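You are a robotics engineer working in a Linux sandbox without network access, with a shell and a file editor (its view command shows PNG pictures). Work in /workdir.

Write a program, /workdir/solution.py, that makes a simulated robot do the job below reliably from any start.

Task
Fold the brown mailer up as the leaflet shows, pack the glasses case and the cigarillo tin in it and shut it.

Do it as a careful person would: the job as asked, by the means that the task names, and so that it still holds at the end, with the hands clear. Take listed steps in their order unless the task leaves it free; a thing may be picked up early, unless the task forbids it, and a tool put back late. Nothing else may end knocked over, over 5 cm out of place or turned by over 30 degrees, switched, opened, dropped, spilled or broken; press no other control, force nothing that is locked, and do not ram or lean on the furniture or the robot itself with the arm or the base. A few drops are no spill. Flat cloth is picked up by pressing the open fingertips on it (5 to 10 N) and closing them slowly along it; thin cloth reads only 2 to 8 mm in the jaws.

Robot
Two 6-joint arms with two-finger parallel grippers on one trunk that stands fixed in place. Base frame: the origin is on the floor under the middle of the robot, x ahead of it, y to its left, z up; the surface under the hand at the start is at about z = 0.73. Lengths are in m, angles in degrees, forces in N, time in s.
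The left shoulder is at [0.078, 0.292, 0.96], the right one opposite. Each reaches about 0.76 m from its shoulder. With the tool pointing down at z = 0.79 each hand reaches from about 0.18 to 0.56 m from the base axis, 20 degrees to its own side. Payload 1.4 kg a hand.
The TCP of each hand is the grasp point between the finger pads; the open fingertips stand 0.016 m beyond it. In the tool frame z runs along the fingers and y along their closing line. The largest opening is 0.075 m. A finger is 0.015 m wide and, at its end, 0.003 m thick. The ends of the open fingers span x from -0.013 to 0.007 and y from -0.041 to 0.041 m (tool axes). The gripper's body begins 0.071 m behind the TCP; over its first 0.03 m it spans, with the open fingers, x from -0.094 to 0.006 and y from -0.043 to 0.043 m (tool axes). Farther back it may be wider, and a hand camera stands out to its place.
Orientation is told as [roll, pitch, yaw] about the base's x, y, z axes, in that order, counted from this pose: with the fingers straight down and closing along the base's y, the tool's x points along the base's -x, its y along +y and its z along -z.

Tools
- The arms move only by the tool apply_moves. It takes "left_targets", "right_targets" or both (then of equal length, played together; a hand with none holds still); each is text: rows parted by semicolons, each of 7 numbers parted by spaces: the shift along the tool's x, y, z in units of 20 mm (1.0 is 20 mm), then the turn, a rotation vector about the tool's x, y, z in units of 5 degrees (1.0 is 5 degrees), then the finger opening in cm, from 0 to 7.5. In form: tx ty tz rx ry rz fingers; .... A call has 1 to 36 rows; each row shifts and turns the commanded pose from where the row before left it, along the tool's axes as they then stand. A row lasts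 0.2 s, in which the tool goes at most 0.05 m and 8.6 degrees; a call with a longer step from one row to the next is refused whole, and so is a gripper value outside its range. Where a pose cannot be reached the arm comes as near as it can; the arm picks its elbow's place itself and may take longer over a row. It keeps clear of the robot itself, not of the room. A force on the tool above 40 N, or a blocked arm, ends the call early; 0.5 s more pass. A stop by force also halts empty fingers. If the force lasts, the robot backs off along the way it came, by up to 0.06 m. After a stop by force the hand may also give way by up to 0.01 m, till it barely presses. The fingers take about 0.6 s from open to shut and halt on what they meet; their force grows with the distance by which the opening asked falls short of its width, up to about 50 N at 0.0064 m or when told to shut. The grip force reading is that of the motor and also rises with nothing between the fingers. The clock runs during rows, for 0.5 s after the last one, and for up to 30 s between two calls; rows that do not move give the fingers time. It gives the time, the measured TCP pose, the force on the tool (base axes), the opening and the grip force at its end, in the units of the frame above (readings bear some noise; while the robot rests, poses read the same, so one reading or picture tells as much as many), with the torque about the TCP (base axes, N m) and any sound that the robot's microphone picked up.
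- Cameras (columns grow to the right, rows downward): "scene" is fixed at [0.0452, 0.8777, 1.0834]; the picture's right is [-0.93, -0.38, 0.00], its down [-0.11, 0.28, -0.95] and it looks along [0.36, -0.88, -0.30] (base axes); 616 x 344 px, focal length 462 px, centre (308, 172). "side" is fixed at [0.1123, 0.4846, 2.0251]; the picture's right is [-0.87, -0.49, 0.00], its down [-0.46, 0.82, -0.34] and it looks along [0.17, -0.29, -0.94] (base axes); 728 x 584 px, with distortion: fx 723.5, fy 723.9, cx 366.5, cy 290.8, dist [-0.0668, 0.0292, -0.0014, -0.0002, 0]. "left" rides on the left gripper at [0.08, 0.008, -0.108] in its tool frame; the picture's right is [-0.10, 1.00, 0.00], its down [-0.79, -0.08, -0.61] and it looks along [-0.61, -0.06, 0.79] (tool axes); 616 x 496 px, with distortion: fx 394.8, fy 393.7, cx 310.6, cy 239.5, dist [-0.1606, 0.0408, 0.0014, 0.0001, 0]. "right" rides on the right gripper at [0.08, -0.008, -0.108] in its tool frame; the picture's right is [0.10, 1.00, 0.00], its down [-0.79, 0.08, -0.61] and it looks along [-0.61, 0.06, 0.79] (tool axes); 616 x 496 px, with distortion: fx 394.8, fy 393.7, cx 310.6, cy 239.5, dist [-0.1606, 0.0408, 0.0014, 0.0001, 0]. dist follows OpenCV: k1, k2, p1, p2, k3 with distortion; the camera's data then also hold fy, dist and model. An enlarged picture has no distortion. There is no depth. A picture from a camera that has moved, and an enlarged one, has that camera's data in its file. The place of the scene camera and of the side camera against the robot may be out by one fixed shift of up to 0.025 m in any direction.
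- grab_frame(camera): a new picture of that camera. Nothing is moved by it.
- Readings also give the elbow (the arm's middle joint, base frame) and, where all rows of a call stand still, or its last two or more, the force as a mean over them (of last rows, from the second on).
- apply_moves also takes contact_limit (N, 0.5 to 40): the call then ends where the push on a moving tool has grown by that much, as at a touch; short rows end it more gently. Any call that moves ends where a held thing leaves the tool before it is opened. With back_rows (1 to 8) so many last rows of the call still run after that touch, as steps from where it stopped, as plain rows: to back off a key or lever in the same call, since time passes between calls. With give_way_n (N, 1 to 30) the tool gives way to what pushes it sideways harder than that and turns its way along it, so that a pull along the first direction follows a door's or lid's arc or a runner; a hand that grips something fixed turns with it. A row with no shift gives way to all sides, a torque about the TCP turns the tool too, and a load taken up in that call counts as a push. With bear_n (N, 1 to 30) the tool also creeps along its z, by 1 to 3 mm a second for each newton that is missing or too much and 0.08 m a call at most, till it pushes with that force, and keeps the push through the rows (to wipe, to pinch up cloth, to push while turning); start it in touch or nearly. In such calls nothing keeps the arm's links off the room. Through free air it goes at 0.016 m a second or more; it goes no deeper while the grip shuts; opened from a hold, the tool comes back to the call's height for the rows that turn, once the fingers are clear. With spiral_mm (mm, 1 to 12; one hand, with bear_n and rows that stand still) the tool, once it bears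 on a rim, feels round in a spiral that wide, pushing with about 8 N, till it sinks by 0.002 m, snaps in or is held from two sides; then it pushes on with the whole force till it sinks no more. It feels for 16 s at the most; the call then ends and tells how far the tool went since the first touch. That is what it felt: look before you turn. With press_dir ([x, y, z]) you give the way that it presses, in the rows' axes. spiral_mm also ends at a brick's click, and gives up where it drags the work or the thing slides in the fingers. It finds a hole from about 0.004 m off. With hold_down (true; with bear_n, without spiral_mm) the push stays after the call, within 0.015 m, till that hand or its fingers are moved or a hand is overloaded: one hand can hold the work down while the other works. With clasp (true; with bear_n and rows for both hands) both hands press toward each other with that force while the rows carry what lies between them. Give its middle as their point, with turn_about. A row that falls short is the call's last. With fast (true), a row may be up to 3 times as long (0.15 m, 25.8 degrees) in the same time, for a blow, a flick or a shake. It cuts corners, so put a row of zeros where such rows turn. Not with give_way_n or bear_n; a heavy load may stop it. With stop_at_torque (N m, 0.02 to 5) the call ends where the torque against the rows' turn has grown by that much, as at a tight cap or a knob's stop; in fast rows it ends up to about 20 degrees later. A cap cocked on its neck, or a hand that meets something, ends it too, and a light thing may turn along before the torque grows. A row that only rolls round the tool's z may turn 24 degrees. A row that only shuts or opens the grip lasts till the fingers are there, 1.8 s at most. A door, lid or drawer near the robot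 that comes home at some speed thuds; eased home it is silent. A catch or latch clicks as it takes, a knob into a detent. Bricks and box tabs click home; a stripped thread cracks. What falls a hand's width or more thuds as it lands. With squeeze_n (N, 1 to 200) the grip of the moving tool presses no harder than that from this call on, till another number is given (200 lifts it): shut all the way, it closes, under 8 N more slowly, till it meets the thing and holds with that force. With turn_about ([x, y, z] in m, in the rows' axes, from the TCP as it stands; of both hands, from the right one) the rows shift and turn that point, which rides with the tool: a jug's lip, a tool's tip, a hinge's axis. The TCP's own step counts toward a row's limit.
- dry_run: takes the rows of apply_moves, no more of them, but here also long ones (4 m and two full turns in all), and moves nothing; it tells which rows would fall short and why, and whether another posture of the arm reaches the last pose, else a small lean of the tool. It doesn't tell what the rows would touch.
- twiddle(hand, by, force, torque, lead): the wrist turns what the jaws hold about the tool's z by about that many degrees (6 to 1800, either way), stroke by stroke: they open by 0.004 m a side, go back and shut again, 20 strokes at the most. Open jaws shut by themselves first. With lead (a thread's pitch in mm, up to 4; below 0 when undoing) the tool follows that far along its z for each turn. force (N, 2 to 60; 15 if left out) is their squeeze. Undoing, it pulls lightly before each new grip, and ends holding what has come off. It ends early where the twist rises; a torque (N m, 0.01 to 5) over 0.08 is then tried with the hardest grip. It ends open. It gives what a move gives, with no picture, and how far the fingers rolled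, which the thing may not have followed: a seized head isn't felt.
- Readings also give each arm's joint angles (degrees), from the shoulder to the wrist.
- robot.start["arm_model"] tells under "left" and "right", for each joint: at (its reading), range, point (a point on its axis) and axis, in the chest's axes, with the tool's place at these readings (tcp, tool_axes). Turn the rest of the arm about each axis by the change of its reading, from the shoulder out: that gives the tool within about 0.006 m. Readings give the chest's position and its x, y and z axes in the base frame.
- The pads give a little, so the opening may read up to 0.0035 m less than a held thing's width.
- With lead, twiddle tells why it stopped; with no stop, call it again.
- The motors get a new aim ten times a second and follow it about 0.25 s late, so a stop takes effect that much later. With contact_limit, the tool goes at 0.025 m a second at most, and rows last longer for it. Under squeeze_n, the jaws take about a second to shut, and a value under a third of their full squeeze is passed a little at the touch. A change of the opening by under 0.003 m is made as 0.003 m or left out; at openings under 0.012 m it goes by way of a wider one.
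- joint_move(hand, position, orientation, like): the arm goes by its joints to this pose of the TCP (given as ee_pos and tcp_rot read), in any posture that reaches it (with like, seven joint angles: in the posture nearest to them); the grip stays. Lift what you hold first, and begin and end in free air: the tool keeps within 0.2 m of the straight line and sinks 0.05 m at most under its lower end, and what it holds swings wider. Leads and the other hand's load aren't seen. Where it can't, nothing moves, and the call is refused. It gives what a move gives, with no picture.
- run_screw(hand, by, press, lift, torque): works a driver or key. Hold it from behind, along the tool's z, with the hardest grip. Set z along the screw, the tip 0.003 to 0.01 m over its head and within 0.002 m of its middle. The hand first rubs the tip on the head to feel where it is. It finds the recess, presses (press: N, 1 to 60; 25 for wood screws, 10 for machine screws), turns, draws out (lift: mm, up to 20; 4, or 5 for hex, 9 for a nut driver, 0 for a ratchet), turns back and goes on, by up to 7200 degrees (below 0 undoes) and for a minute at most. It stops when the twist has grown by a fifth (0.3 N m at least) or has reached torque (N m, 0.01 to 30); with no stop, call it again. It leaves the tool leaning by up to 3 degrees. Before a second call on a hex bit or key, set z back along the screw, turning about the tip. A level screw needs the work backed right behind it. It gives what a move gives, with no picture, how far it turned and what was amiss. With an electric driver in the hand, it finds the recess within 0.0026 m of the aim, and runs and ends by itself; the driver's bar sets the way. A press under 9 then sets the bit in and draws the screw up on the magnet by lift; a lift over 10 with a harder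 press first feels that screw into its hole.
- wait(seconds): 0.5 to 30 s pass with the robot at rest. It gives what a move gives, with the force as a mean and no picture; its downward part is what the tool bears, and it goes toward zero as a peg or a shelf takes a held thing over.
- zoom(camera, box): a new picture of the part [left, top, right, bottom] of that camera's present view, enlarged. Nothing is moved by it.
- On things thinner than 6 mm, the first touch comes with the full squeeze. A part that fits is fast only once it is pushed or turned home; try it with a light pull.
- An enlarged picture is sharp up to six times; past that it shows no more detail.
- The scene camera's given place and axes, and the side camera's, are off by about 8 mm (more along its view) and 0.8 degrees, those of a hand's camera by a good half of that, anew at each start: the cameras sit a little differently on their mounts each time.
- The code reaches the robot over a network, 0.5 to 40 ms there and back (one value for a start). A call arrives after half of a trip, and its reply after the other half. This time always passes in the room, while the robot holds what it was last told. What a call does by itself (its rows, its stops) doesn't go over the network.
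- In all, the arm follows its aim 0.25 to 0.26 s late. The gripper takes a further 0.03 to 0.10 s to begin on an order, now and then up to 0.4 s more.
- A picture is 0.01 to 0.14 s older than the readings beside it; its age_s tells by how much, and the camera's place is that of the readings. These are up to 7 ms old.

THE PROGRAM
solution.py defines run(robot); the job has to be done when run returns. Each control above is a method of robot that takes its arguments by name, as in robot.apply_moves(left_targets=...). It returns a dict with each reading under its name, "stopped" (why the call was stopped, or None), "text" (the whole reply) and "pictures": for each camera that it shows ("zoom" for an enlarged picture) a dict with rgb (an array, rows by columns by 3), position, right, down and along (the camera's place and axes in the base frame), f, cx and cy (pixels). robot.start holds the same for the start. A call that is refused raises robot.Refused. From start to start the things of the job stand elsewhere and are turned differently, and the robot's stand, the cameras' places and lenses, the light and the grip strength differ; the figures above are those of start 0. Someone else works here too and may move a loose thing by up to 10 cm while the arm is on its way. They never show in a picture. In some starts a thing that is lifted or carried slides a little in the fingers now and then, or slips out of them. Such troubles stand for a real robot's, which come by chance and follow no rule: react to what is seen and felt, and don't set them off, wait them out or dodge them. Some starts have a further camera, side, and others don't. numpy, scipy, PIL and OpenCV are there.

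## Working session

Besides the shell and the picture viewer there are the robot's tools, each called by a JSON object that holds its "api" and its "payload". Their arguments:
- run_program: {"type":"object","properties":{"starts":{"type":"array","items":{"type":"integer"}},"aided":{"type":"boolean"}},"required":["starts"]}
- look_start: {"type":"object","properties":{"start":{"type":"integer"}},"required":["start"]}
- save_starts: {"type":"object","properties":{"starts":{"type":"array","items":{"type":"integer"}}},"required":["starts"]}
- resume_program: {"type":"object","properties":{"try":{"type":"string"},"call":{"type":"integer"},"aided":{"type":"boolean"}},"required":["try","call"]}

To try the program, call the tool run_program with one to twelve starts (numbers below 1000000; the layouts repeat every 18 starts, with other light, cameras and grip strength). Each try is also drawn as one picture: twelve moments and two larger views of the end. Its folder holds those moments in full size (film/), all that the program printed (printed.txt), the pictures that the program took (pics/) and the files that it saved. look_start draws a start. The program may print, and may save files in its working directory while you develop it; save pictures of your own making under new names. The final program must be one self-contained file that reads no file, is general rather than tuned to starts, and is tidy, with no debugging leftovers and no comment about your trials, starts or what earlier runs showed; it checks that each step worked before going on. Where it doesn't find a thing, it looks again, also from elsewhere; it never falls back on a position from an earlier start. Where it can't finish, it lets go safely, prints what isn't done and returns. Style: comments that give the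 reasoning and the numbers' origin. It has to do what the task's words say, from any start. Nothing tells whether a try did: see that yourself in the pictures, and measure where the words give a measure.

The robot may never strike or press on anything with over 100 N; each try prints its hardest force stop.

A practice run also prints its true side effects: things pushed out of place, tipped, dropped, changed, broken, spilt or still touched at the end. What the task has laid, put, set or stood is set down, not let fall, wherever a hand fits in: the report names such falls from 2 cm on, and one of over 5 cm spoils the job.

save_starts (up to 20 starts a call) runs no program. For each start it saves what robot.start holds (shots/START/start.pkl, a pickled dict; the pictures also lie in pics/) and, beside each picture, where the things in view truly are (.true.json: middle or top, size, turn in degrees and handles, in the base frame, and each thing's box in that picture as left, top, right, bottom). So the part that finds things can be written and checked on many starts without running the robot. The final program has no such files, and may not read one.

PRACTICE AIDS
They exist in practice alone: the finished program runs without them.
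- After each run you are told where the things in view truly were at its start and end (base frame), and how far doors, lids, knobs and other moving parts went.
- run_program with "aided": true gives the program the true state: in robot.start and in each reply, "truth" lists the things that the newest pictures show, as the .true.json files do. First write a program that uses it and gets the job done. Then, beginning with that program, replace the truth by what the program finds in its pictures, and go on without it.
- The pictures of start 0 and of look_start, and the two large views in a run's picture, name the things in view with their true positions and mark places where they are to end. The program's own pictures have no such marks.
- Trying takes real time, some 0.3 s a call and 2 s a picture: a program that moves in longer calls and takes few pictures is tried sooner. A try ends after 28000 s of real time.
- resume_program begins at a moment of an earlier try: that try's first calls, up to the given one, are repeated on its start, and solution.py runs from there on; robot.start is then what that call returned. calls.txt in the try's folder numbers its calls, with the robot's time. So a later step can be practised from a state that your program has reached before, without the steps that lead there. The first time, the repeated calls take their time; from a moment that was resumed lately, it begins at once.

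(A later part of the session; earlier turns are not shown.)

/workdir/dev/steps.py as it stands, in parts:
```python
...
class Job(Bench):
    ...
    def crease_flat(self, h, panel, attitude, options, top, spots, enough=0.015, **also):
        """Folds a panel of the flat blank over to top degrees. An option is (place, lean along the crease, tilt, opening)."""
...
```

```bash
cd /workdir
cat dev/base.py dev/body.py dev/arm.py
```

```text
"""Folds a roll-end mailer as its leaflet shows, packs the glasses case and the cigarillo tin, and shuts it.

Card springs back, so every crease is first folded well past its angle, one hand folding while the other holds.
The arms are soft and their readings are some degrees off, so one filter (World) estimates the mailer's place,
its 16 creases and the arms' errors from the mailer's edges in the pictures, and each push is commanded as a
pose plus the lead that the joints need to give its force.

Units: m in the base frame; mm in the box frame (origin in the middle of the mailer's floor, on the table;
u toward the lid, v to the left, z up); degrees for creases (0 flat, 90 shut) and for the hands' attitudes.
"""
import re
from collections import namedtuple
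from contextlib import contextmanager
from itertools import product

import cv2
import numpy as np
from scipy.optimize import least_squares
from scipy.spatial import ConvexHull
from scipy.spatial.distance import cdist
from scipy.spatial.transform import Rotation

U, V, UP = np.eye(3)
TABLE = 0.73
HANDS = ('left', 'right')
SIDE = {'left': 1, 'right': -1}
OTHER = {'left': 'right', 'right': 'left'}
R0 = np.diag([-1.0, 1.0, -1.0])  # the tool's axes at roll = pitch = yaw = 0


class Halt(Exception):
    """A step cannot go on as planned."""


def unit(v):
    return np.asarray(v, float) / np.linalg.norm(v)


def rotmat(v):
    return cv2.Rodrigues(np.asarray(v, float))[0]


def rotvec(R):
    return cv2.Rodrigues(np.ascontiguousarray(R))[0].ravel()


def turn(axis, deg):
    return rotmat(unit(axis) * np.radians(deg))


def from_rpy(rpy):
    return Rotation.from_euler('xyz', rpy, degrees=True).as_matrix() @ R0


class Kin:
    """One arm's kinematics, from robot.start['arm_model'] without its third joint, which never moves."""

    def __init__(self, model, chest):
        k = [0, 1, 3, 4, 5, 6]
        self.at = np.radians(np.array(model['at'])[k])
        self.lim = np.radians(np.array(model['range'])[k])
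        self.pt = np.array(model['point'])[k] + chest
        self.ax = np.array([unit(model['axis'][i]) for i in k])
        self.p0 = np.array(model['tcp']) + chest
        u, _, vt = np.linalg.svd(np.array(model['tool_axes']).T)
        self.R0 = u @ vt

    def fk(self, q):
        """The tool's place and axes, and a point on and the direction of each joint's axis."""
        R, t, pts, axs = np.eye(3), np.zeros(3), [], []
        for i in range(6):
            pts.append(R @ self.pt[i] + t)
            axs.append(R @ self.ax[i])
            Ri = rotmat(self.ax[i] * (q[i] - self.at[i]))
            R, t = R @ Ri, t + R @ (self.pt[i] - Ri @ self.pt[i])
        return R @ self.p0 + t, R @ self.R0, np.array(pts), np.array(axs)

    def jac(self, q):
        p, R, pts, axs = self.fk(q)
        return p, R, np.vstack([np.cross(axs, p - pts).T, axs.T])

    def guess(self, p):
        """Elbow up, the arm turned toward p."""
        d = p - self.pt[0]
        return np.array([np.arctan2(d[1], d[0]) * self.ax[0, 2], 0.9, 1.5, 0.7, 1.57, 0])

    def ik(self, p, R, q, rounds=40):
        """Joint angles near q for this pose, and what is left of the error (a radian counts as 0.2 m)."""
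        weight = np.array([1, 1, 1, 0.2, 0.2, 0.2])
        for _ in range(rounds):
            pc, Rc, J = self.jac(q)
            e = np.r_[p - pc, rotvec(R @ Rc.T)] * weight
            if np.linalg.norm(e) < 3e-5:
                break
            J = J * weight[:, None]
            dq = np.linalg.solve(J.T @ J + 1e-5 * np.eye(6), J.T @ e)
            q = np.clip(q + dq * min(1, 0.4 / np.abs(dq).max()), *self.lim.T)
        return q, np.linalg.norm(e)


# ---------------------------------------------------------------- the robot's body and its softness

TIP = np.array([0, 0, 0.016])           # between the fingertips (tool axes)
HEEL = np.array([0.006, 0, -0.071])     # the edge of the gripper's body on the camera's side
APEX = np.array([0.006, 0.039, 0.0135])  # the corner of an open fingertip that the hand's camera sees

# Balls (x, y, z, radius) that fill one finger and the gripper with its camera, and the boxes of the trunk's
# beam and its two shoulders; sized from the task's figures and from pictures of the robot.
FINGER = np.array([(0, 1.5, 12, 5), (-1, 3, -2, 7), (-14, 3, -2, 7), (-2, 5, -18, 8), (-16, 5, -18, 8), (-30, 4, -18, 7),
                   (-4, 8, -36, 11), (-24, 8, -36, 10), (-46, 5, -36, 9)]
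                  + [(x, 12, -58, 14) for x in (-6, -25, -44, -63, -83)]) / 1000
PALM = np.array([(x, y, -77, 14) for x in (-8, -44, -80) for y in (-32, 0, 32)]
                + [(-44, 0, z, 31) for z in (-100, -125, -150, -175)]
                + [(-86, 0, -97, 18), (88, 0, -118, 26)] + [(x, 0, -116, 9) for x in (0, 18, 36, 54)]) / 1000
TRUNK = np.array([[(-0.2, -0.48, 0.78), (0, 0.24, 0.89), (0, -0.36, 0.89)], [(0.147, 0.48, 0.892), (0.12, 0.36, 1), (0.12, -0.24, 1)]])
# How near to the trunk the robot lets these balls and the wrist's four be commanded, as dry runs tell, plus 8 mm for friction.
SHY = np.r_[[0.021] * 2 * len(FINGER), [0.014] * (len(PALM) - 5), [0.009] * 9] + 0.008

STIFF = np.array([80, 80, 80, 10, 10, 10])  # N m per radian that a joint lags, from force readings against lag
# The share of a joint's lag by which its link gives way unread, within the friction band and beyond it.
GIVE, FLEX = np.array([0.3, 0.1, 0.08, 0.17, 0.2, 0.2]), 0.05


def balls(kin, q, grip):
    """The hand (opened by grip cm), the wrist and the arm as balls in the base frame."""
    p, R, pts, axs = kin.fk(q)
    finger = FINGER + [0, grip / 200, 0, 0]
    hand = np.vstack([finger, finger * [1, -1, 1, 1], PALM])
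    arch = np.cross(unit(pts[3] - pts[2]), axs[2]) * 0.03
    motor = axs[4] * np.sign(axs[4] @ (pts[4] - pts[3]))
    limb = [(*(pts[4] + motor * 0.012), 0.035), (*(pts[4] + motor * 0.034), 0.036),
            (*((pts[3] + pts[4]) / 2 + motor * 0.035), 0.032), (*pts[3], 0.046), (*pts[2], 0.045)]
    limb += [(*(pts[3] + (pts[2] - pts[3] + arch) * t), 0.033) for t in (0.17, 0.33, 0.5, 0.67, 0.83)]
    limb += [(*(pts[2] + (pts[1] - pts[2]) * t), 0.036) for t in (0.2, 0.4)]
    return np.vstack([np.column_stack([hand[:, :3] @ R.T + p, hand[:, 3]]), limb])


def apart(a, b):
    return (cdist(a[:, :3], b[:, :3]) - a[:, 3:] - b[:, 3]).min()


def off_box(centres, radii, low, high):
    return (np.linalg.norm(np.maximum(np.maximum(low - centres, centres - high), 0), axis=-1) - radii).min()


def off_trunk(b, margin):
    hand = b[:len(SHY)]
    return off_box(hand[:, None, :3], (hand[:, 3] + margin)[:, None], *TRUNK)


def gravity_torque(kin, q):
    """Rough masses will do: this only scales the sag and the shoulder's friction."""
    p, R, pts, axs = kin.fk(q)
    tau = np.zeros(6)
    for kg, at, n in ((1.0, p + R @ [-0.044, 0, -0.13], 6), (0.6, pts[3], 3),
                      (0.6, (pts[2] + pts[3]) / 2, 3), (1.0, (pts[1] + pts[2]) / 2, 2)):
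        d = at - pts[:n]
        tau[:n] += 9.8 * kg * (d[:, 0] * axs[:n, 1] - d[:, 1] * axs[:n, 0])
    return tau


def dead_band(kin, q):
    """How far short of its command friction leaves each joint, as the readings show it."""
    return np.radians([0.4, 0.15 + 0.13 * abs(gravity_torque(kin, q)[1]), 0.75, 0.7, 0.65, 0.6])


def bend(kin, q, lag):
    band = 1.3 * dead_band(kin, q)
    return FLEX * lag + (GIVE - FLEX) * np.clip(lag, -band, band)


# ---------------------------------------------------------------- moving and looking

FREE = np.zeros(6)
Way = namedtuple('Way', 'p R grip force', defaults=[FREE])  # true pose, opening (cm), and the force and torque to give there
Sweep = namedtuple('Sweep', 'spare true ordered')  # room to spare (m); the arm's balls where it is and where it is told to be


class Lost(Halt):
    """The mailer is not where it was."""


def gap(a, b):
    """Room between the arms. The robot refuses commands that come too close, so the commanded poses count too."""
    if a.true is None or b.true is None:
        return 1.0
    return min(apart(a.true, b.true) - 0.008, apart(a.ordered, b.ordered) - 0.012)


def roomiest(options, room, least, enough):
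    """The first option that leaves enough room, else the one that leaves most; None if that is less than least."""
    found = []
    for option in options:
        found.append(room(option))
        if found[-1] > enough:
            break
    return options[np.argmax(found)] if max(found) >= least else None


def slack(w, up=0.0):
    return w._replace(p=w.p + UP * up, force=FREE)


def bearing(w, force):
    return w._replace(force=np.r_[force, np.cross(w.R @ TIP, force)])


def between(a, b, t):
    return Way(a.p + (b.p - a.p) * t, a.R @ rotmat(rotvec(a.R.T @ b.R) * t), b.grip, a.force + (b.force - a.force) * t)


def row_count(a, b, step, deg):
    angle = np.degrees(np.linalg.norm(rotvec(a.R.T @ b.R)))
    return int(np.ceil(max(np.linalg.norm(b.p - a.p) / step, angle / deg, np.linalg.norm(b.force - a.force) / 3, 0.5)))


def fill(first, ways, step, deg):
    """Way points at most step metres, deg degrees and 3 N apart."""
    out = []
    for a, b in zip([first] + ways, ways):
        n = row_count(a, b, step, deg)
        out += [between(a, b, (i + 1) / n) for i in range(n)]
    return out


class Arm:
    """Keeps apart where the hand should truly be (aim), what the robot was told (cmd), and what it reads."""

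    def __init__(self, name, start, world):
        self.name, self.world, self.kin = name, world, world.kin[name]
        self.load = None  # the name of the thing that it carries
        self.sync(start)

    def sync(self, reply):
        """At the start and after a stop, the command is the pose that is read."""
        h = self.name
        grip = 0.0 if reply[h + '_grasp_force'] > 8 else float(np.clip(reply[h + '_opening'] * 100, 0, 7.5))
        self.cmd, self.play = Way(np.array(reply[h + '_ee_pos']), from_rpy(reply[h + '_tcp_rot']), grip), np.zeros(6)
        self.read(reply)
        self.q_aim = self.q_true()
        self.aim = Way(*self.true(), grip)

    def read(self, reply):
        h = self.name
        self.p_read, self.R_read = np.array(reply[h + '_ee_pos']), from_rpy(reply[h + '_tcp_rot'])
        q = np.radians(np.delete(reply[h + '_joint angles'], 2))
        fine = self.kin.ik(self.p_read, self.R_read, q, 3)[0]  # the pose has more digits, but tells little of a stretched elbow
        self.q = fine if np.abs(fine - q).max() < 0.02 else q
        self.lag = self.q - self.kin.ik(self.cmd.p, self.cmd.R, self.q, 8)[0]
        self.opening, self.felt = reply[h + '_opening'], np.linalg.norm(reply[h + '_ft_force'])

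    def q_true(self):
        return self.q + bend(self.kin, self.q, self.lag) + self.world.offset(self.name, self.q)

    def fk(self, q):
        p, R = self.kin.fk(q)[:2]
        return p + self.world.shift(self.name), R

    def ik(self, way, q=None):
        return self.kin.ik(way.p - self.world.shift(self.name), way.R, self.kin.guess(way.p) if q is None else q)

    def true(self):
        return self.fk(self.q_true())

    def short(self):
        """From where the hand should be to where it is."""
        return self.true()[0] - self.aim.p

    def balls(self, q, grip):
        return balls(self.kin, q, grip) + [*self.world.shift(self.name), 0]

    def bodies(self, q, way):
        """The arm's balls where it truly is, and where the robot takes it to be commanded."""
        return self.balls(q, way.grip), balls(self.kin, self.order(q, way.force), way.grip)

    def body(self):
        return Sweep(1, *self.bodies(self.q_aim, self.aim))

    def order(self, q, force, play=0):
        """The joint angles to command so that the arm truly stands at q and gives this force."""
        lead = play + self.kin.jac(q)[2].T @ force / STIFF
        return q - self.world.offset(self.name, q - self.world.offset(self.name, q)) + lead + bend(self.kin, q, lead)

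    def target(self):
        q = self.order(self.q_aim, self.aim.force, self.play)
        return Way(*self.kin.fk(np.clip(q, self.kin.lim[:, 0] + 0.01, self.kin.lim[:, 1] - 0.01))[:2], self.aim.grip)

    def solve(self, ways):
        """Pairs each way point with its joint angles."""
        q, solved = self.q_aim, []
        for way in ways:
            q, err = self.ik(way, q)
            if err > 0.001:  # from a stretched elbow the search may go astray
                q, err = min((q, err), self.ik(way), key=lambda k: k[1])
            if err > 0.004:
                raise Halt('the %s arm cannot reach %s' % (self.name, np.round(way.p, 3)))
            solved.append((way, q))
        return solved

    def command(self, way, q):
        """Takes this way point as the aim and gives the pose to command. Each joint is led by its friction band."""
        band = dead_band(self.kin, q)
        self.play = np.clip(self.play + 4 * (q - self.q_aim), -band, band)
        self.aim, self.q_aim = way, q
        return self.target()

    def row(self, way):
        a, self.cmd = self.cmd, way
        return ' '.join('%.5f' % x for x in [*(a.R.T @ (way.p - a.p) / 0.02), *(np.degrees(rotvec(a.R.T @ way.R)) / 5), way.grip])


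class Rig:
    """Both arms and the cameras: moves, room checks, detours and pictures."""

    def __init__(self, robot):
        self.robot, self.heard = robot, ''
        start = robot.start
        self.world = World({h: Kin(start['arm_model'][h], np.array(start['chest position'])) for h in HANDS})
        self.arm = {h: Arm(h, start, self.world) for h in HANDS}
        self.scene = View('scene', start['pictures']['scene'])

    def to_base(self, at):
        Rb, c = self.world.frame()
        return c + Rb @ at / 1000

    def to_box(self, p):
        Rb, c = self.world.frame()
        return (p - c) @ Rb * 1000

    def nudged(self, w, by):
        """The way point shifted by so many mm along the box's axes, with no force."""
        return w._replace(p=w.p + self.world.frame()[0] @ by / 1000, force=FREE)

    def way(self, at, R, grip, force=(0, 0, 0), pad=0, tip=None):
        """The way point that puts the fingertips' lowest corner at a place of the box frame, pushing there with this force.

        pad = 1 or -1 names one finger's pad instead of the middle; tip names any other point of the tool."""
        Rb = self.world.frame()[0]
        if tip is None:
            tip = TIP + [np.clip(-0.04 * R[2, 0], -0.005, 0.004), pad * grip / 200, 0]
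        return Way(self.to_base(at) - Rb @ R @ tip, Rb @ R, grip, np.r_[Rb @ force, Rb @ np.cross(R @ tip, force)])

    def send(self, cmds, **options):
        todo = [{h: c[min(i, len(c) - 1)] for h, c in cmds.items()} for i in range(max(map(len, cmds.values())))]
        while todo:
            rows, at = [], {h: self.arm[h].cmd for h in HANDS}
            for then in todo:
                n = max(row_count(at[h], then[h], 0.049, 8.5) for h in then)
                rows += [{h: between(at[h], then[h], (k + 1) / n) for h in then} for k in range(n)]
                at = then
            idle = {h: self.arm[h].cmd for h in HANDS if h not in rows[0]}
            targets = {h + '_targets': ';'.join(self.arm[h].row(r[h]) for r in rows[:36]) for h in rows[0]}
            reply = self.robot.apply_moves(**targets, **options)
            self.heard += reply['text']
            for arm in self.arm.values():
                arm.read(reply)
            todo = rows[36:]
            why = reply['stopped'] or ''.join(line for line in reply['text'].split('\n') if 'out of reach' in line)
            if 'left the tool' in why and not any(arm.load for arm in self.arm.values()):
                # Card that slides between the jaws passes for a lost load; the stop has reset both commands.
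                for arm in self.arm.values():
                    arm.cmd = Way(arm.p_read, arm.R_read, arm.cmd.grip)
                todo = [{**idle, **r} for r in rows[int(re.search(r'row (\d+)', why).group(1)) - 1:]]
            elif why:
                self.resync(reply)
                raise Halt(why)

    def resync(self, reply):
        """After a stop or a row that fell short, the robot's command is not known. A move to the pose that is read sets it."""
        for h, arm in self.arm.items():
            told = arm.cmd
            arm.sync(reply)
            try:
                self.robot.joint_move(hand=h, position=reply[h + '_ee_pos'], orientation=reply[h + '_tcp_rot'],
                                      like=reply[h + '_joint angles'])
            except self.robot.Refused:
                arm.cmd = arm.cmd if reply['stopped'] else told

    def move(self, ways, step=0.025, deg=7, rest=0, **options):
        """Takes each hand along its way points, step metres or deg degrees a row, and stays for rest rows."""
        solved = {}
        for h, path in ways.items():
            arm = self.arm[h]
            path = [arm.aim] + fill(arm.aim, path, step, deg)
            if len(ways) == 1 and row_count(*path[-2:], 0.013, 5) > 1:  # stopped abruptly, the arm would overshoot
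                path[-1:-1] = [between(*path[-2:], t) for t in (0.6, 0.9)]
            solved[h] = arm.solve(path[1:] + path[-1:] * rest)
        self.send({h: [self.arm[h].command(*k) for k in path] for h, path in solved.items()}, **options)

    def settle(self, h, tolerance=0.0015, **options):
        """Nudges the joints that friction has left short of their aim, and leaves the others' commands as they are."""
        arm = self.arm[h]
        for _ in range(4):
            p, R = arm.true()
            if np.linalg.norm(p - arm.aim.p) < tolerance and np.linalg.norm(rotvec(R.T @ arm.aim.R)) < 0.03:
                return
            short, band = arm.q_aim - arm.q_true(), dead_band(arm.kin, arm.q_aim)
            matters = (np.linalg.norm(arm.kin.jac(arm.q_aim)[2][:3] * short, axis=0) > tolerance * 0.4) | (np.abs(short) > 0.015)
            push = np.sign(short) * np.maximum(-arm.lag * np.sign(short), 0.8 * band)
            arm.play = np.where(matters, np.clip(push, -2 * band, 2 * band), -arm.lag - short / (1 + GIVE))
            self.send({h: [arm.target()]}, **options)

    def sweep(self, h, ways, off=()):
        """Where the arm would be along these way points, and its least room to its joints' ends, the trunk and the table.

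        off names panels that the arm and its load must keep off."""
        arm = self.arm[h]
        kin, q, spare, bodies = arm.kin, None, 1.0, []
        for w in ways:
            q, err = arm.ik(w, q)
            if err > 0.001:
                return Sweep(-1 - err, None, None)
            bodies.append(arm.bodies(q, w))
            for x, b, margin in zip((q, arm.order(q, w.force)), bodies[-1], (0.008, SHY)):
                # A stretched elbow is too stiff to push gently, and a hard push straightens it. A degree of room counts as 2 mm.
                bent = 20 + np.linalg.norm(w.force[:3])
                ends = np.degrees([x - kin.lim[:, 0], kin.lim[:, 1] - x]) - [[0, 0, bent, 2, 2, 1], [0, 0, 6, 2, 2, 1]]
                spare = min(spare, ends.min() * 0.002, off_trunk(b, margin))
            b = bodies[-1][0]
            spare = min(spare, (b[2 * len(FINGER):, 2] - b[2 * len(FINGER):, 3]).min() - TABLE + 0.005)
            if arm.load:
                b = np.vstack([b, *[[*(w.p + w.R @ TIP + UP * 0.007 + unit(w.R[:, 0] * [1, 1, 0]) * d), 0.025] for d in (-0.05, 0, 0.05)]])
            if off:  # a hand at work may use up the 8 mm by which the balls bulge; one that travels strays by 12 mm
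                spare = min(spare, self.world.off_card(b, off) + (-0.012 if off is NAMES else 0.008))
        return Sweep(spare, *[np.vstack(b) for b in zip(*bodies)])

    def room(self, h, ways, **checks):
        s = self.sweep(h, ways, **checks)
        return min(s.spare, gap(s, self.arm[OTHER[h]].body()))

    def best(self, h, options, plan, least=-0.006, enough=0.015, **checks):
        option = roomiest(options, lambda o: self.room(h, plan(o), **checks), least, enough)
        if option is None:
            raise Halt('the %s arm has no room to work' % h)
        return option

    def swing(self, h, a, b):
        """Way points between a and b. A wide turn goes joint by joint: the shorter way round may cross the wrist's stop."""
        arm = self.arm[h]
        if np.linalg.norm(rotvec(a.R.T @ b.R)) < 1.5:
            return []
        qa, qb = arm.ik(a)[0], arm.ik(b)[0]
        return [Way(*arm.fk(qa + (qb - qa) * t), b.grip) for t in (0.25, 0.5, 0.75)]

    def travel(self, h, to):
        """Through free air, by the shortest detour that keeps off the card and the other arm."""
        start = slack(self.arm[h].aim)
        back, aside, grip = -self.world.frame()[0][:, 0], V * SIDE[h], min(start.grip, to.grip)

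        def spare(a, b):
            return self.room(h, [a] + fill(a, self.swing(h, a, b) + [b], 0.02, 12), off=NAMES)

        def exits(w):
            """Places near w (cm up, back, aside, rearward), the room missing on the way there, and the room to keep from there on."""
            shifts = [(0, 0, 0, 0), (5, 0, 0, 0), (10, 0, 0, 0), (0, 0, 0, 6), (0, 0, 0, 12), (5, 5, 0, 0), (10, 6, 0, 0),
                      (0, 0, 10, 0), (4, 0, 10, 0), (10, 0, 10, 0), (16, 0, 6, 0), (8, 0, 20, 0)]
            ends = [Way(w.p + np.array(k) / 100 @ [UP, back, aside, -w.R[:, 2]], w.R, grip if any(k) else w.grip) for k in shifts]
            need = min(0.012, spare(w, w) - 0.001)
            return [(e, spare(w, e) - need, min(0.012, spare(e, e) - 0.001)) for e in ends]

        def length(pair):
            return np.linalg.norm(np.diff([start.p, pair[0][0].p, pair[1][0].p, to.p], axis=0), axis=1).sum()

        best, route = -0.02, None
        for (a, lack_a, need_a), (b, lack_b, need_b) in sorted(product(exits(start), exits(to)), key=length):
            if min(lack_a, lack_b) > best:
                score = min(lack_a, lack_b, spare(a, b) - max(0.003, min(need_a, need_b)))
                if score > best:
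                    best, route = score, [start, a, a] + self.swing(h, a, b) + [b, b, to]  # pauses, or the arm would cut the corners
                if score >= 0:
                    break
        if route is None:
            raise Halt('there is no free way for the %s arm' % h)
        route = route[:-2] if np.allclose(route[-2].p, to.p) else route
        # Under a low squeeze limit the jaws close at only 1 cm a second, so an empty hand gets the full one back.
        self.move({h: route}, 0.04, 8, squeeze_n=25 if self.arm[h].load else 50)
        if np.linalg.norm(self.arm[h].short()) > 0.03:
            self.resync(self.robot.wait(seconds=0.5))
            raise Halt('the %s arm has not arrived' % h)

    def view(self, name):
        return self.masked(View(name, self.robot.grab_frame(camera=name)['pictures'][name]))

    def close_up(self):
        """The scene camera's view, enlarged on the mailer."""
        Rs, ts = self.world.panels()
        corners = np.vstack([p.outline @ R[:, :2].T + t for R, t, p in zip(Rs, ts, PANELS.values())])
        px, size = self.scene.pix((corners - self.scene.p) @ self.scene.R), self.scene.size
        half = size * min(0.5, ((np.ptp(px, axis=0) / 2 + 30) / size).max())
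        middle = np.clip((px.min(0) + px.max(0)) / 2, half, size - half)
        box = np.r_[middle - half, middle + half].astype(int).tolist()
        return self.masked(View('scene', self.robot.zoom(camera='scene', box=box)['pictures']['zoom']))

    def masked(self, view):
        """Ties a hand's view to its arm, and leaves out what the robot itself hides."""
        if view.name in HANDS:
            arm = self.arm[view.name]
            view.R, view.p = arm.R_read.T @ view.R, arm.R_read.T @ (view.p - arm.p_read)
            view.q, view.bend = arm.q, bend(arm.kin, arm.q, arm.lag)
            g = arm.opening / 2
            finger = np.array([(0.006, g, 0.016), (0.006, g + 0.003, 0.016), (0.006, g + 0.024, -0.06), (0.006, g, -0.06),
                               (-0.094, g, -0.06), (-0.094, g + 0.024, -0.06)])
            palm = np.array(list(product((0.006, -0.094), (-0.065, 0.065), (-0.069, -0.09))))
            for shape in (finger, finger * [1, -1, 1], palm):
                view.hide_shape((shape - view.p - self.world.x[self.world.at[view.name + ' cam'][:3]]) @ view.R)
        Rc, eye, _ = self.world.camera(view, self.world.x)
        for h, arm in self.arm.items():
            if h != view.name:
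                b = arm.balls(arm.q_true(), arm.opening * 100)
                view.hide_balls((b[:, :3] - eye) @ Rc, b[:, 3])
        return view
```

```bash
cd /workdir && cat dev/job.py
```

```text
# ---------------------------------------------------------------- looking, holding and sliding

LETTER = {'left': 'L', 'right': 'R'}
LID = ('lid', 'flap', 'wingL', 'wingR')
MOMENT = 1.26  # N mm with which a crease resists, per mm of its length, from the force readings while folding
FINAL_PLACE = np.array([0.378, 0.17, 0])  # from here both arms reach round the standing lid, and clear the trunk at the rolls
Choice = namedtuple('Choice', 'room option hold')
Flap = namedtuple('Flap', 'names hinge e length width')  # a panel to lift: creases, a point on them, its direction when flat


def lean(yaw=0, pitch=0, roll=0):
    """Hand attitude in the box frame; pitch points the fingers toward the lid, roll toward the left."""
    return turn(U, roll) @ turn(V, -pitch) @ turn(UP, yaw) @ R0


def rise(e, deg):
    """The direction of a panel that lay along e and has risen by deg, and the way in which it folds on."""
    t = np.radians(deg)
    return e * np.cos(t) + UP * np.sin(t), UP * np.cos(t) - e * np.sin(t)


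def few(ways, n=5):
    return [ways[i] for i in np.linspace(0, len(ways) - 1, n).round().astype(int)]


def via(keys, n):
    """n rows evenly along a table of key values."""
    keys = np.array(keys, float)
    return np.column_stack([np.interp(np.linspace(0, len(keys) - 1, n), range(len(keys)), k) for k in keys.T])


class Bench(Rig):
    """What the steps share: finding things, and one hand holding the mailer while the other works."""

    def __init__(self, robot):
        super().__init__(robot)
        self.goods, self.packed, self.rolled, self.slips, self.closed = {}, [], [], 0, False
        self.place = self.laid = self.table = self.board = self.taken_from = None
        self.anchor = None  # a hand and its hold that must stay: until a side is locked, a raised lid would tip the mailer back

    def angle(self, *names):
        return sum(self.world.angles()[n] for n in names)

    def panel(self, name, **folds):
        """The axes and the shift that take a point of the flat blank to where it is on this panel, folded so."""
        Rs, ts = fold({**self.world.angles(), **folds})
        return Rs[NAMES.index(name)], ts[NAMES.index(name)] * 1000

    def look(self, slid=1.5, sd=8, others=(), **folds):
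        """Updates the estimate, given that the mailer may have slid by some mm and that these creases should stand so.

        others lists different ways in which they may have come to stand."""
        world, views = self.world, [self.view(h) for h in HANDS] + [self.close_up()]
        for view, name in product(views, [arm.load for arm in self.arm.values() if arm.load]):
            view.hidden |= cv2.dilate(coloured(view, name), np.ones((15, 15)))
        world.expect(sd, **folds)
        x, P, doubted, fits = world.x, world.P, world.doubted, []
        for mm in (slid, 20):
            world.x, world.P, world.doubted = x.copy(), P.copy(), doubted
            world.drift(mm)
            world.update(views, others)
            fits.append((world.match(views) - 0.03 * len(fits), world.x, world.P))
            if fits[0][0] > 0.8:
                break
        share, world.x, world.P = max(fits, key=lambda f: f[0])
        if share < 0.55:
            world.x, world.P, world.doubted = x, P, doubted
            raise Lost('the mailer is not where it was')
        return views

    def survey(self):
        """Finds the mailer and the goods from above, trying other vantage points if one of them does not show."""
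        views, world = [], self.world
        x, P, doubted = world.x.copy(), world.P.copy(), world.doubted
        for spots in ([(0.33, 0.33, -0.12, 1.04, 20), (0.26, 0.33, -0.12, 0.97, 0)],
                      [(0.40, 0.45, -0.30, 1.02, 25), (0.30, 0.18, -0.35, 1.0, 10)]):
            for ahead, left, right, z, pitch in spots:
                self.move({h: [Way(np.array([ahead, y, z]), lean(0, pitch), 0)] for h, y in zip(HANDS, (left, right))}, 0.04, 8, rest=2)
                views += [self.view(h) for h in HANDS]
            views.append(self.view('scene'))
            world.x, world.P, world.doubted = x.copy(), P.copy(), doubted
            world.locate(views)
            seen = {n: find_goods(world, views, n, TABLE + BOARD) for n in GOODS if n not in self.packed}
            self.goods.update({n: pose for n, pose in seen.items() if pose is not None})
            if world.match(views) > 0.55 and all(pose is not None for pose in seen.values()):
                break
        if world.match(views) < 0.55:
            world.x, world.P, world.doubted = x, P, doubted
            raise Lost('the mailer is not to be seen')
        return views

    def calibrate(self):
        """Looks at the flat blank from three attitudes of each hand, which tells the joints' errors apart; maps the table."""
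        views = self.survey()
        self.move({'left': [Way(np.array([0.27, 0.5, 0.98]), lean(30), 7.5)], 'right': [Way(np.array([0.3, -0.35, 0.98]), R0, 7.5)]}, 0.04, 8)
        for h, s in SIDE.items():
            arm, home = self.arm[h], self.arm[h].aim
            for u, v, z, yaw, tilt in ((60, 100, 150, 0, 0), (30, 120, 100, -55, 20), (60, 60, 100, 50, 10)):
                p = self.to_base([u, s * v, z])
                out = (p - arm.kin.pt[0]) * [1, 1, 0]
                tilt += max(0, np.linalg.norm(out) - 0.42) * 200  # farther out, the hand has to lean to reach
                R = turn(np.cross(out, UP), tilt) @ lean(np.degrees(np.arctan2(out[1], out[0])) + s * yaw)
                self.move({h: [Way(p, R, 7.5)]}, 0.04, 8, rest=2)
                views.append(self.view(h))
                self.world.update(views[-1:])
                if self.world.match(views[-1:]) < 0.5:
                    raise Lost('the mailer is not where it was')
            self.move({h: [home]}, 0.04, 8)
            error = mount_error(views[-3:] + [self.view(h)])
            if error is not None:
                self.world.observe(self.world.at[h + ' cam'][:3], error, 0.0005)
        self.table = self.world.free_table(views)
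        self.board = dict(self.goods)

    def places(self):
        """Where the unfolded mailer could lie clear of other things, beginning near the middle of where both arms have room."""
        if self.rolled:
            return [FINAL_PLACE + V * 0.01]
        Rs, ts = fold(self.world.angles())
        rim = np.einsum('nij,nj->ni', Rs[EDGE_PANEL], EDGE_AT) + ts[EDGE_PANEL]
        rim = rim[rim[:, 0] > -0.065]  # the front wall may overhang the table
        margin = np.where(np.abs(rim[:, 1]) > 0.225, 0.022, 0.012)  # a finger must fit beside a flat side panel

        def crowding(pose, part=slice(None)):
            room = sample(self.table, cell(rim[part] @ rotmat(UP * pose[2]).T + [*pose[:2], 0])[None])[0]
            return np.maximum(margin[part] - room, 0).max() + (room == 0).mean()

        def cost(pose):
            """On the way, the near half may pass over the table's edge."""
            on_way = max(crowding(self.world.pose + (pose - self.world.pose) * t, rim[:, 0] > 0) for t in (0.4, 0.6, 0.8))
            return np.linalg.norm((pose - FINAL_PLACE + UP * 0.02) * [1, 0.6, 0.15]) + 12 * crowding(pose) + 2 * on_way

        poses = [min(np.array(list(product(np.arange(0.33, 0.421, 0.005), y + np.array([0, 0.01, 0.02]), [heading]))), key=cost)
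                 for y, heading in product(np.arange(0.1, 0.26, 0.03), np.radians([-16, -11, -6, -2, 3, 8]))]
        poses.sort(key=cost)
        return [pose for pose in poses if crowding(pose) < crowding(poses[0]) + 0.005]

    def in_place(self, slackness=1):
        return self.place is None or (np.abs(self.world.pose - self.place) < np.array([0.007, 0.012, 0.055]) * slackness).all()

    def holding(self, h):
        return self.arm[h].aim.force.any()

    def on_front_wall(self, w):
        return self.packed and self.to_box(w.p)[0] < -50

    def lift_off(self, h, by=0.04):
        aim = self.arm[h].aim
        if self.on_front_wall(aim) or self.anchor and self.anchor[0] == h == 'left':
            self.let_go(h, 3, 0.05)
        else:
            self.move({h: [slack(aim), slack(aim, by)]})

    def let_go(self, h, grip=4, by=0.08):
        """Opens the jaws, draws the hand back along its fingers as far as there is room, and raises them over the walls."""
        w = slack(self.arm[h].aim)._replace(grip=grip)
        self.move({h: [slack(self.arm[h].aim), w]}, rest=1)

        def out(d):
            back = w._replace(p=w.p - w.R[:, 2] * d)
            return [back, slack(back, max(0, TABLE + 0.1 - (back.p + back.R @ TIP)[2]))]

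        need = min(0, self.room(h, [w]) - 0.003)
        self.move({h: out(self.best(h, np.linspace(by, 0, 4), out, -2, need))})

    def park(self, h):
        if self.holding(h):
            self.lift_off(h)
        self.travel(h, Way(np.array([0.3, 0.42 if h == 'left' else -0.25, 0.97]), lean(-SIDE[h] * 55), 7.5))  # facing the mailer

    def holds(self, h, spots, press):
        """Ways to hold the mailer: shut fingers pressing on its floor or on a side wall's ridge, or a grip on its front wall."""
        s = SIDE[h]
        if abs(spots[0][1]) > 90:
            return [self.way((u, v, 71), lean(0, pitch, -s * roll), 0, -press * UP) for u, v in spots for pitch in (0, 15) for roll in (50, 58)]
        if self.packed:
            return [self.way((u, v, 46), lean(yaw, 0, -s * roll), 0, -6 * UP) for u, v in spots for roll in (25, 40, 10) for yaw in (90, -90)]
        leans = [(0, 10, 20), (0, 25, 35), (-30, 20, 30), (-60, 10, 20), (-60, 20, 35), (0, 10, 45), (-30, 35, 20),
                 (-30, 30, 45), (-90, 0, 45), (30, 25, 30), (0, 45, 15), (0, 25, 20), (-30, 20, 15), (0, 25, 5)]
        return [self.way((u, v, 3), lean(s * yaw, pitch, -s * roll), 0, -press * UP) for u, v in spots for yaw, pitch, roll in leans]

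    def carried(self, w, start, end):
        """The way point moved along with the mailer from one pose to another."""
        D = rotmat(UP * (end[2] - start[2]))
        return Way([*end[:2], 0] + D @ (w.p - [*start[:2], 0]), D @ w.R, w.grip, np.r_[D @ w.force[:3], D @ w.force[3:]])

    def hold(self, h, w):
        planned = self.world.pose
        if self.holding(h):
            self.lift_off(h)
        if self.room(h, [slack(w, 0.03), w]) < 0.005:
            self.park(OTHER[h])
        self.travel(h, slack(w, 0.045)._replace(grip=3) if self.on_front_wall(w) else slack(w, 0.03))
        self.look()
        w = self.carried(w, planned, self.world.pose)
        if self.on_front_wall(w):
            self.move({h: [slack(w)._replace(grip=3)]}, 0.015)
            self.move({h: [slack(w)]}, rest=2, squeeze_n=50)
        elif self.packed:  # the ridge is only 7 mm wide
            self.move({h: [slack(w, 0.012)]}, 0.015)
            self.settle(h, 0.001)
            self.move({h: [slack(w, 0.002)]}, 0.005)
        self.move({h: [slack(w), w]}, 0.01)
        if self.arm[h].short()[2] < -0.015:
            raise Halt('the %s hand has slipped off' % h)

    def choose(self, h, options, plan, holds, off, enough, folds):
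        """The option for hand h and the hold for the other that leave the most room, or the first that leave enough."""
        stages = [{}] + [{n: deg * k for n, deg in folds.items()} for k in np.linspace(0.12, 1, 8) if folds]
        clear = []
        for w in holds:
            body = self.sweep(OTHER[h], [w])
            if body.spare > 0:
                upper = body.true[(body.true[:, 2] > TABLE + 0.03) & (np.linalg.norm(body.true[:, :3] - w.p, axis=1) > 0.025)]
                if all(self.world.off_card(upper, NAMES[2 if self.packed else 1:], **f) > 0.002 for f in stages):
                    clear.append((w, body))
        best = Choice(-0.006, None, None)
        for option in options if clear else ():
            mine = self.sweep(h, plan(option), off)
            for w, body in clear if mine.spare > best.room else ():
                best = max(best, Choice(min(mine.spare, body.spare + 0.005, gap(mine, body), enough), option, w), key=lambda c: c.room)
            if best.room >= enough:
                break
        return best

    def pair(self, h, options, plan, spots, off=(), enough=0.015, press=16, **folds):
        """Picks an option for hand h and takes a hold near one of the spots with the other, moving the mailer if they lack room.

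        folds tells how far the work will swing its panels, which the holding hand must keep clear of. A press of 16 N
        keeps the blank from turning, and leaves room under the robot's stop at 40 N for the joints' friction."""
        g = OTHER[h]
        if self.holding(h):
            self.lift_off(h)
        now = self.arm[g].aim
        if self.holding(g) and np.linalg.norm(self.to_box(now.p + now.R @ TIP)[:2] - spots, axis=1).min() < 15:
            for option in options[:9]:
                if self.room(h, plan(option), off=off) > 0.006:
                    return option

        def choice(pose, enough):
            with self.world.supposing(pose):
                return self.choose(h, options, plan, self.holds(g, spots, press), off, enough, folds)

        best = choice(self.world.pose, enough)
        if best.room < 0.001 and self.place is not None and not self.anchor and self.angle('lid') < 20:
            place = roomiest(self.places(), lambda pose: choice(pose, 0.006).room, best.room + 0.003, 0.005)
            if place is not None:
                self.place = place
                self.drag()
                best = choice(self.world.pose, enough)
        if best.option is None:
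            raise Halt('there is no room for both arms')
        self.hold(g, best.hold)
        return best.option

    def work(self, h, ways, step, rest=0):
        """Hand h pushes along these way points while the holding hand leans against each push; the table takes the rest."""
        ways, hold = fill(self.arm[h].aim, ways, step, 7), self.arm[OTHER[h]].aim
        pushes = [w.force[:3] * [1, 1, 0] for w in ways]
        forces = [-0.8 * f + hold.force[:3] * UP if self.packed else -0.55 * f - UP * np.clip(1.9 * np.linalg.norm(f), 16, 27)
                  for f in pushes]
        self.move({h: ways, OTHER[h]: [bearing(hold, f) for f in forces]}, 0.05, 8, rest=rest)

    def on_ear(self, h, wall, pitch, grip=0, force=(0, 0, 0)):
        """Astride the standing back ear, with the back wall risen by so many degrees."""
        r, t = rise(U, wall)
        return self.way([59, SIDE[h] * 95, 1.5] + r * 33 + t * 26, lean(0, pitch), grip, force)

    def slide(self, ways):
        """Moves the hands so that the mailer comes to its place. The left one grips it, and drags it with a newton or two."""
        now, left, pull = self.world.pose, self.arm['left'], (self.place - self.world.pose) * [1, 1, 0]
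        pull *= (1 + 0.4 * len(self.packed)) / max(np.linalg.norm(pull), 0.01)
        ways['left'] = bearing(ways['left'], ways['left'].force[:3] + pull)
        self.move({h: [self.carried(w, now, p) for p in np.linspace(now, self.place, 5)] for h, w in ways.items()}, 0.012, 3)
        self.world.x[self.world.at['box']] = self.place + left.short() * [1, 1, 0]

    def drag(self):
        """Slides the mailer to its place: by the left back ear while that is free, else by the front wall."""
        h = 'left'
        self.park('right')
        if self.holding(h):
            self.lift_off(h)

        def handle(o, grip=0):
            if self.rolled:
                return self.way((-59, 30, 46), lean(o[1], 0, -o[0]), grip, -UP)
            return self.on_ear(h, self.angle('back'), o[0], grip, -UP)

        o = self.best(h, list(product((0, 12, 24, -12, 36), (90, -90))),
                      lambda o: [self.carried(handle(o), self.world.pose, p) for p in np.linspace(self.world.pose, self.place, 5)])
        self.travel(h, slack(handle(o, 4), 0.045))
        self.look()
        self.move({h: [slack(handle(o, 4))]}, 0.015)
        self.move({h: [slack(handle(o))]}, rest=2, squeeze_n=50)
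        self.gripped(h, 0.003)
        self.slide({h: handle(o)})
        self.let_go(h, by=0.05)
        self.look(8)

    def bring_near(self):
        if self.place is None:
            self.place = self.places()[0]
        if not self.in_place(1.5):
            self.drag()

    def gripped(self, h, width, more=0.005):
        """The pads give by up to 3.5 mm, but empty jaws read under 1 mm."""
        if not max(width - 0.006, 0.0008) < self.arm[h].opening < width + more:
            raise Halt('the %s hand has missed its grip' % h)
```

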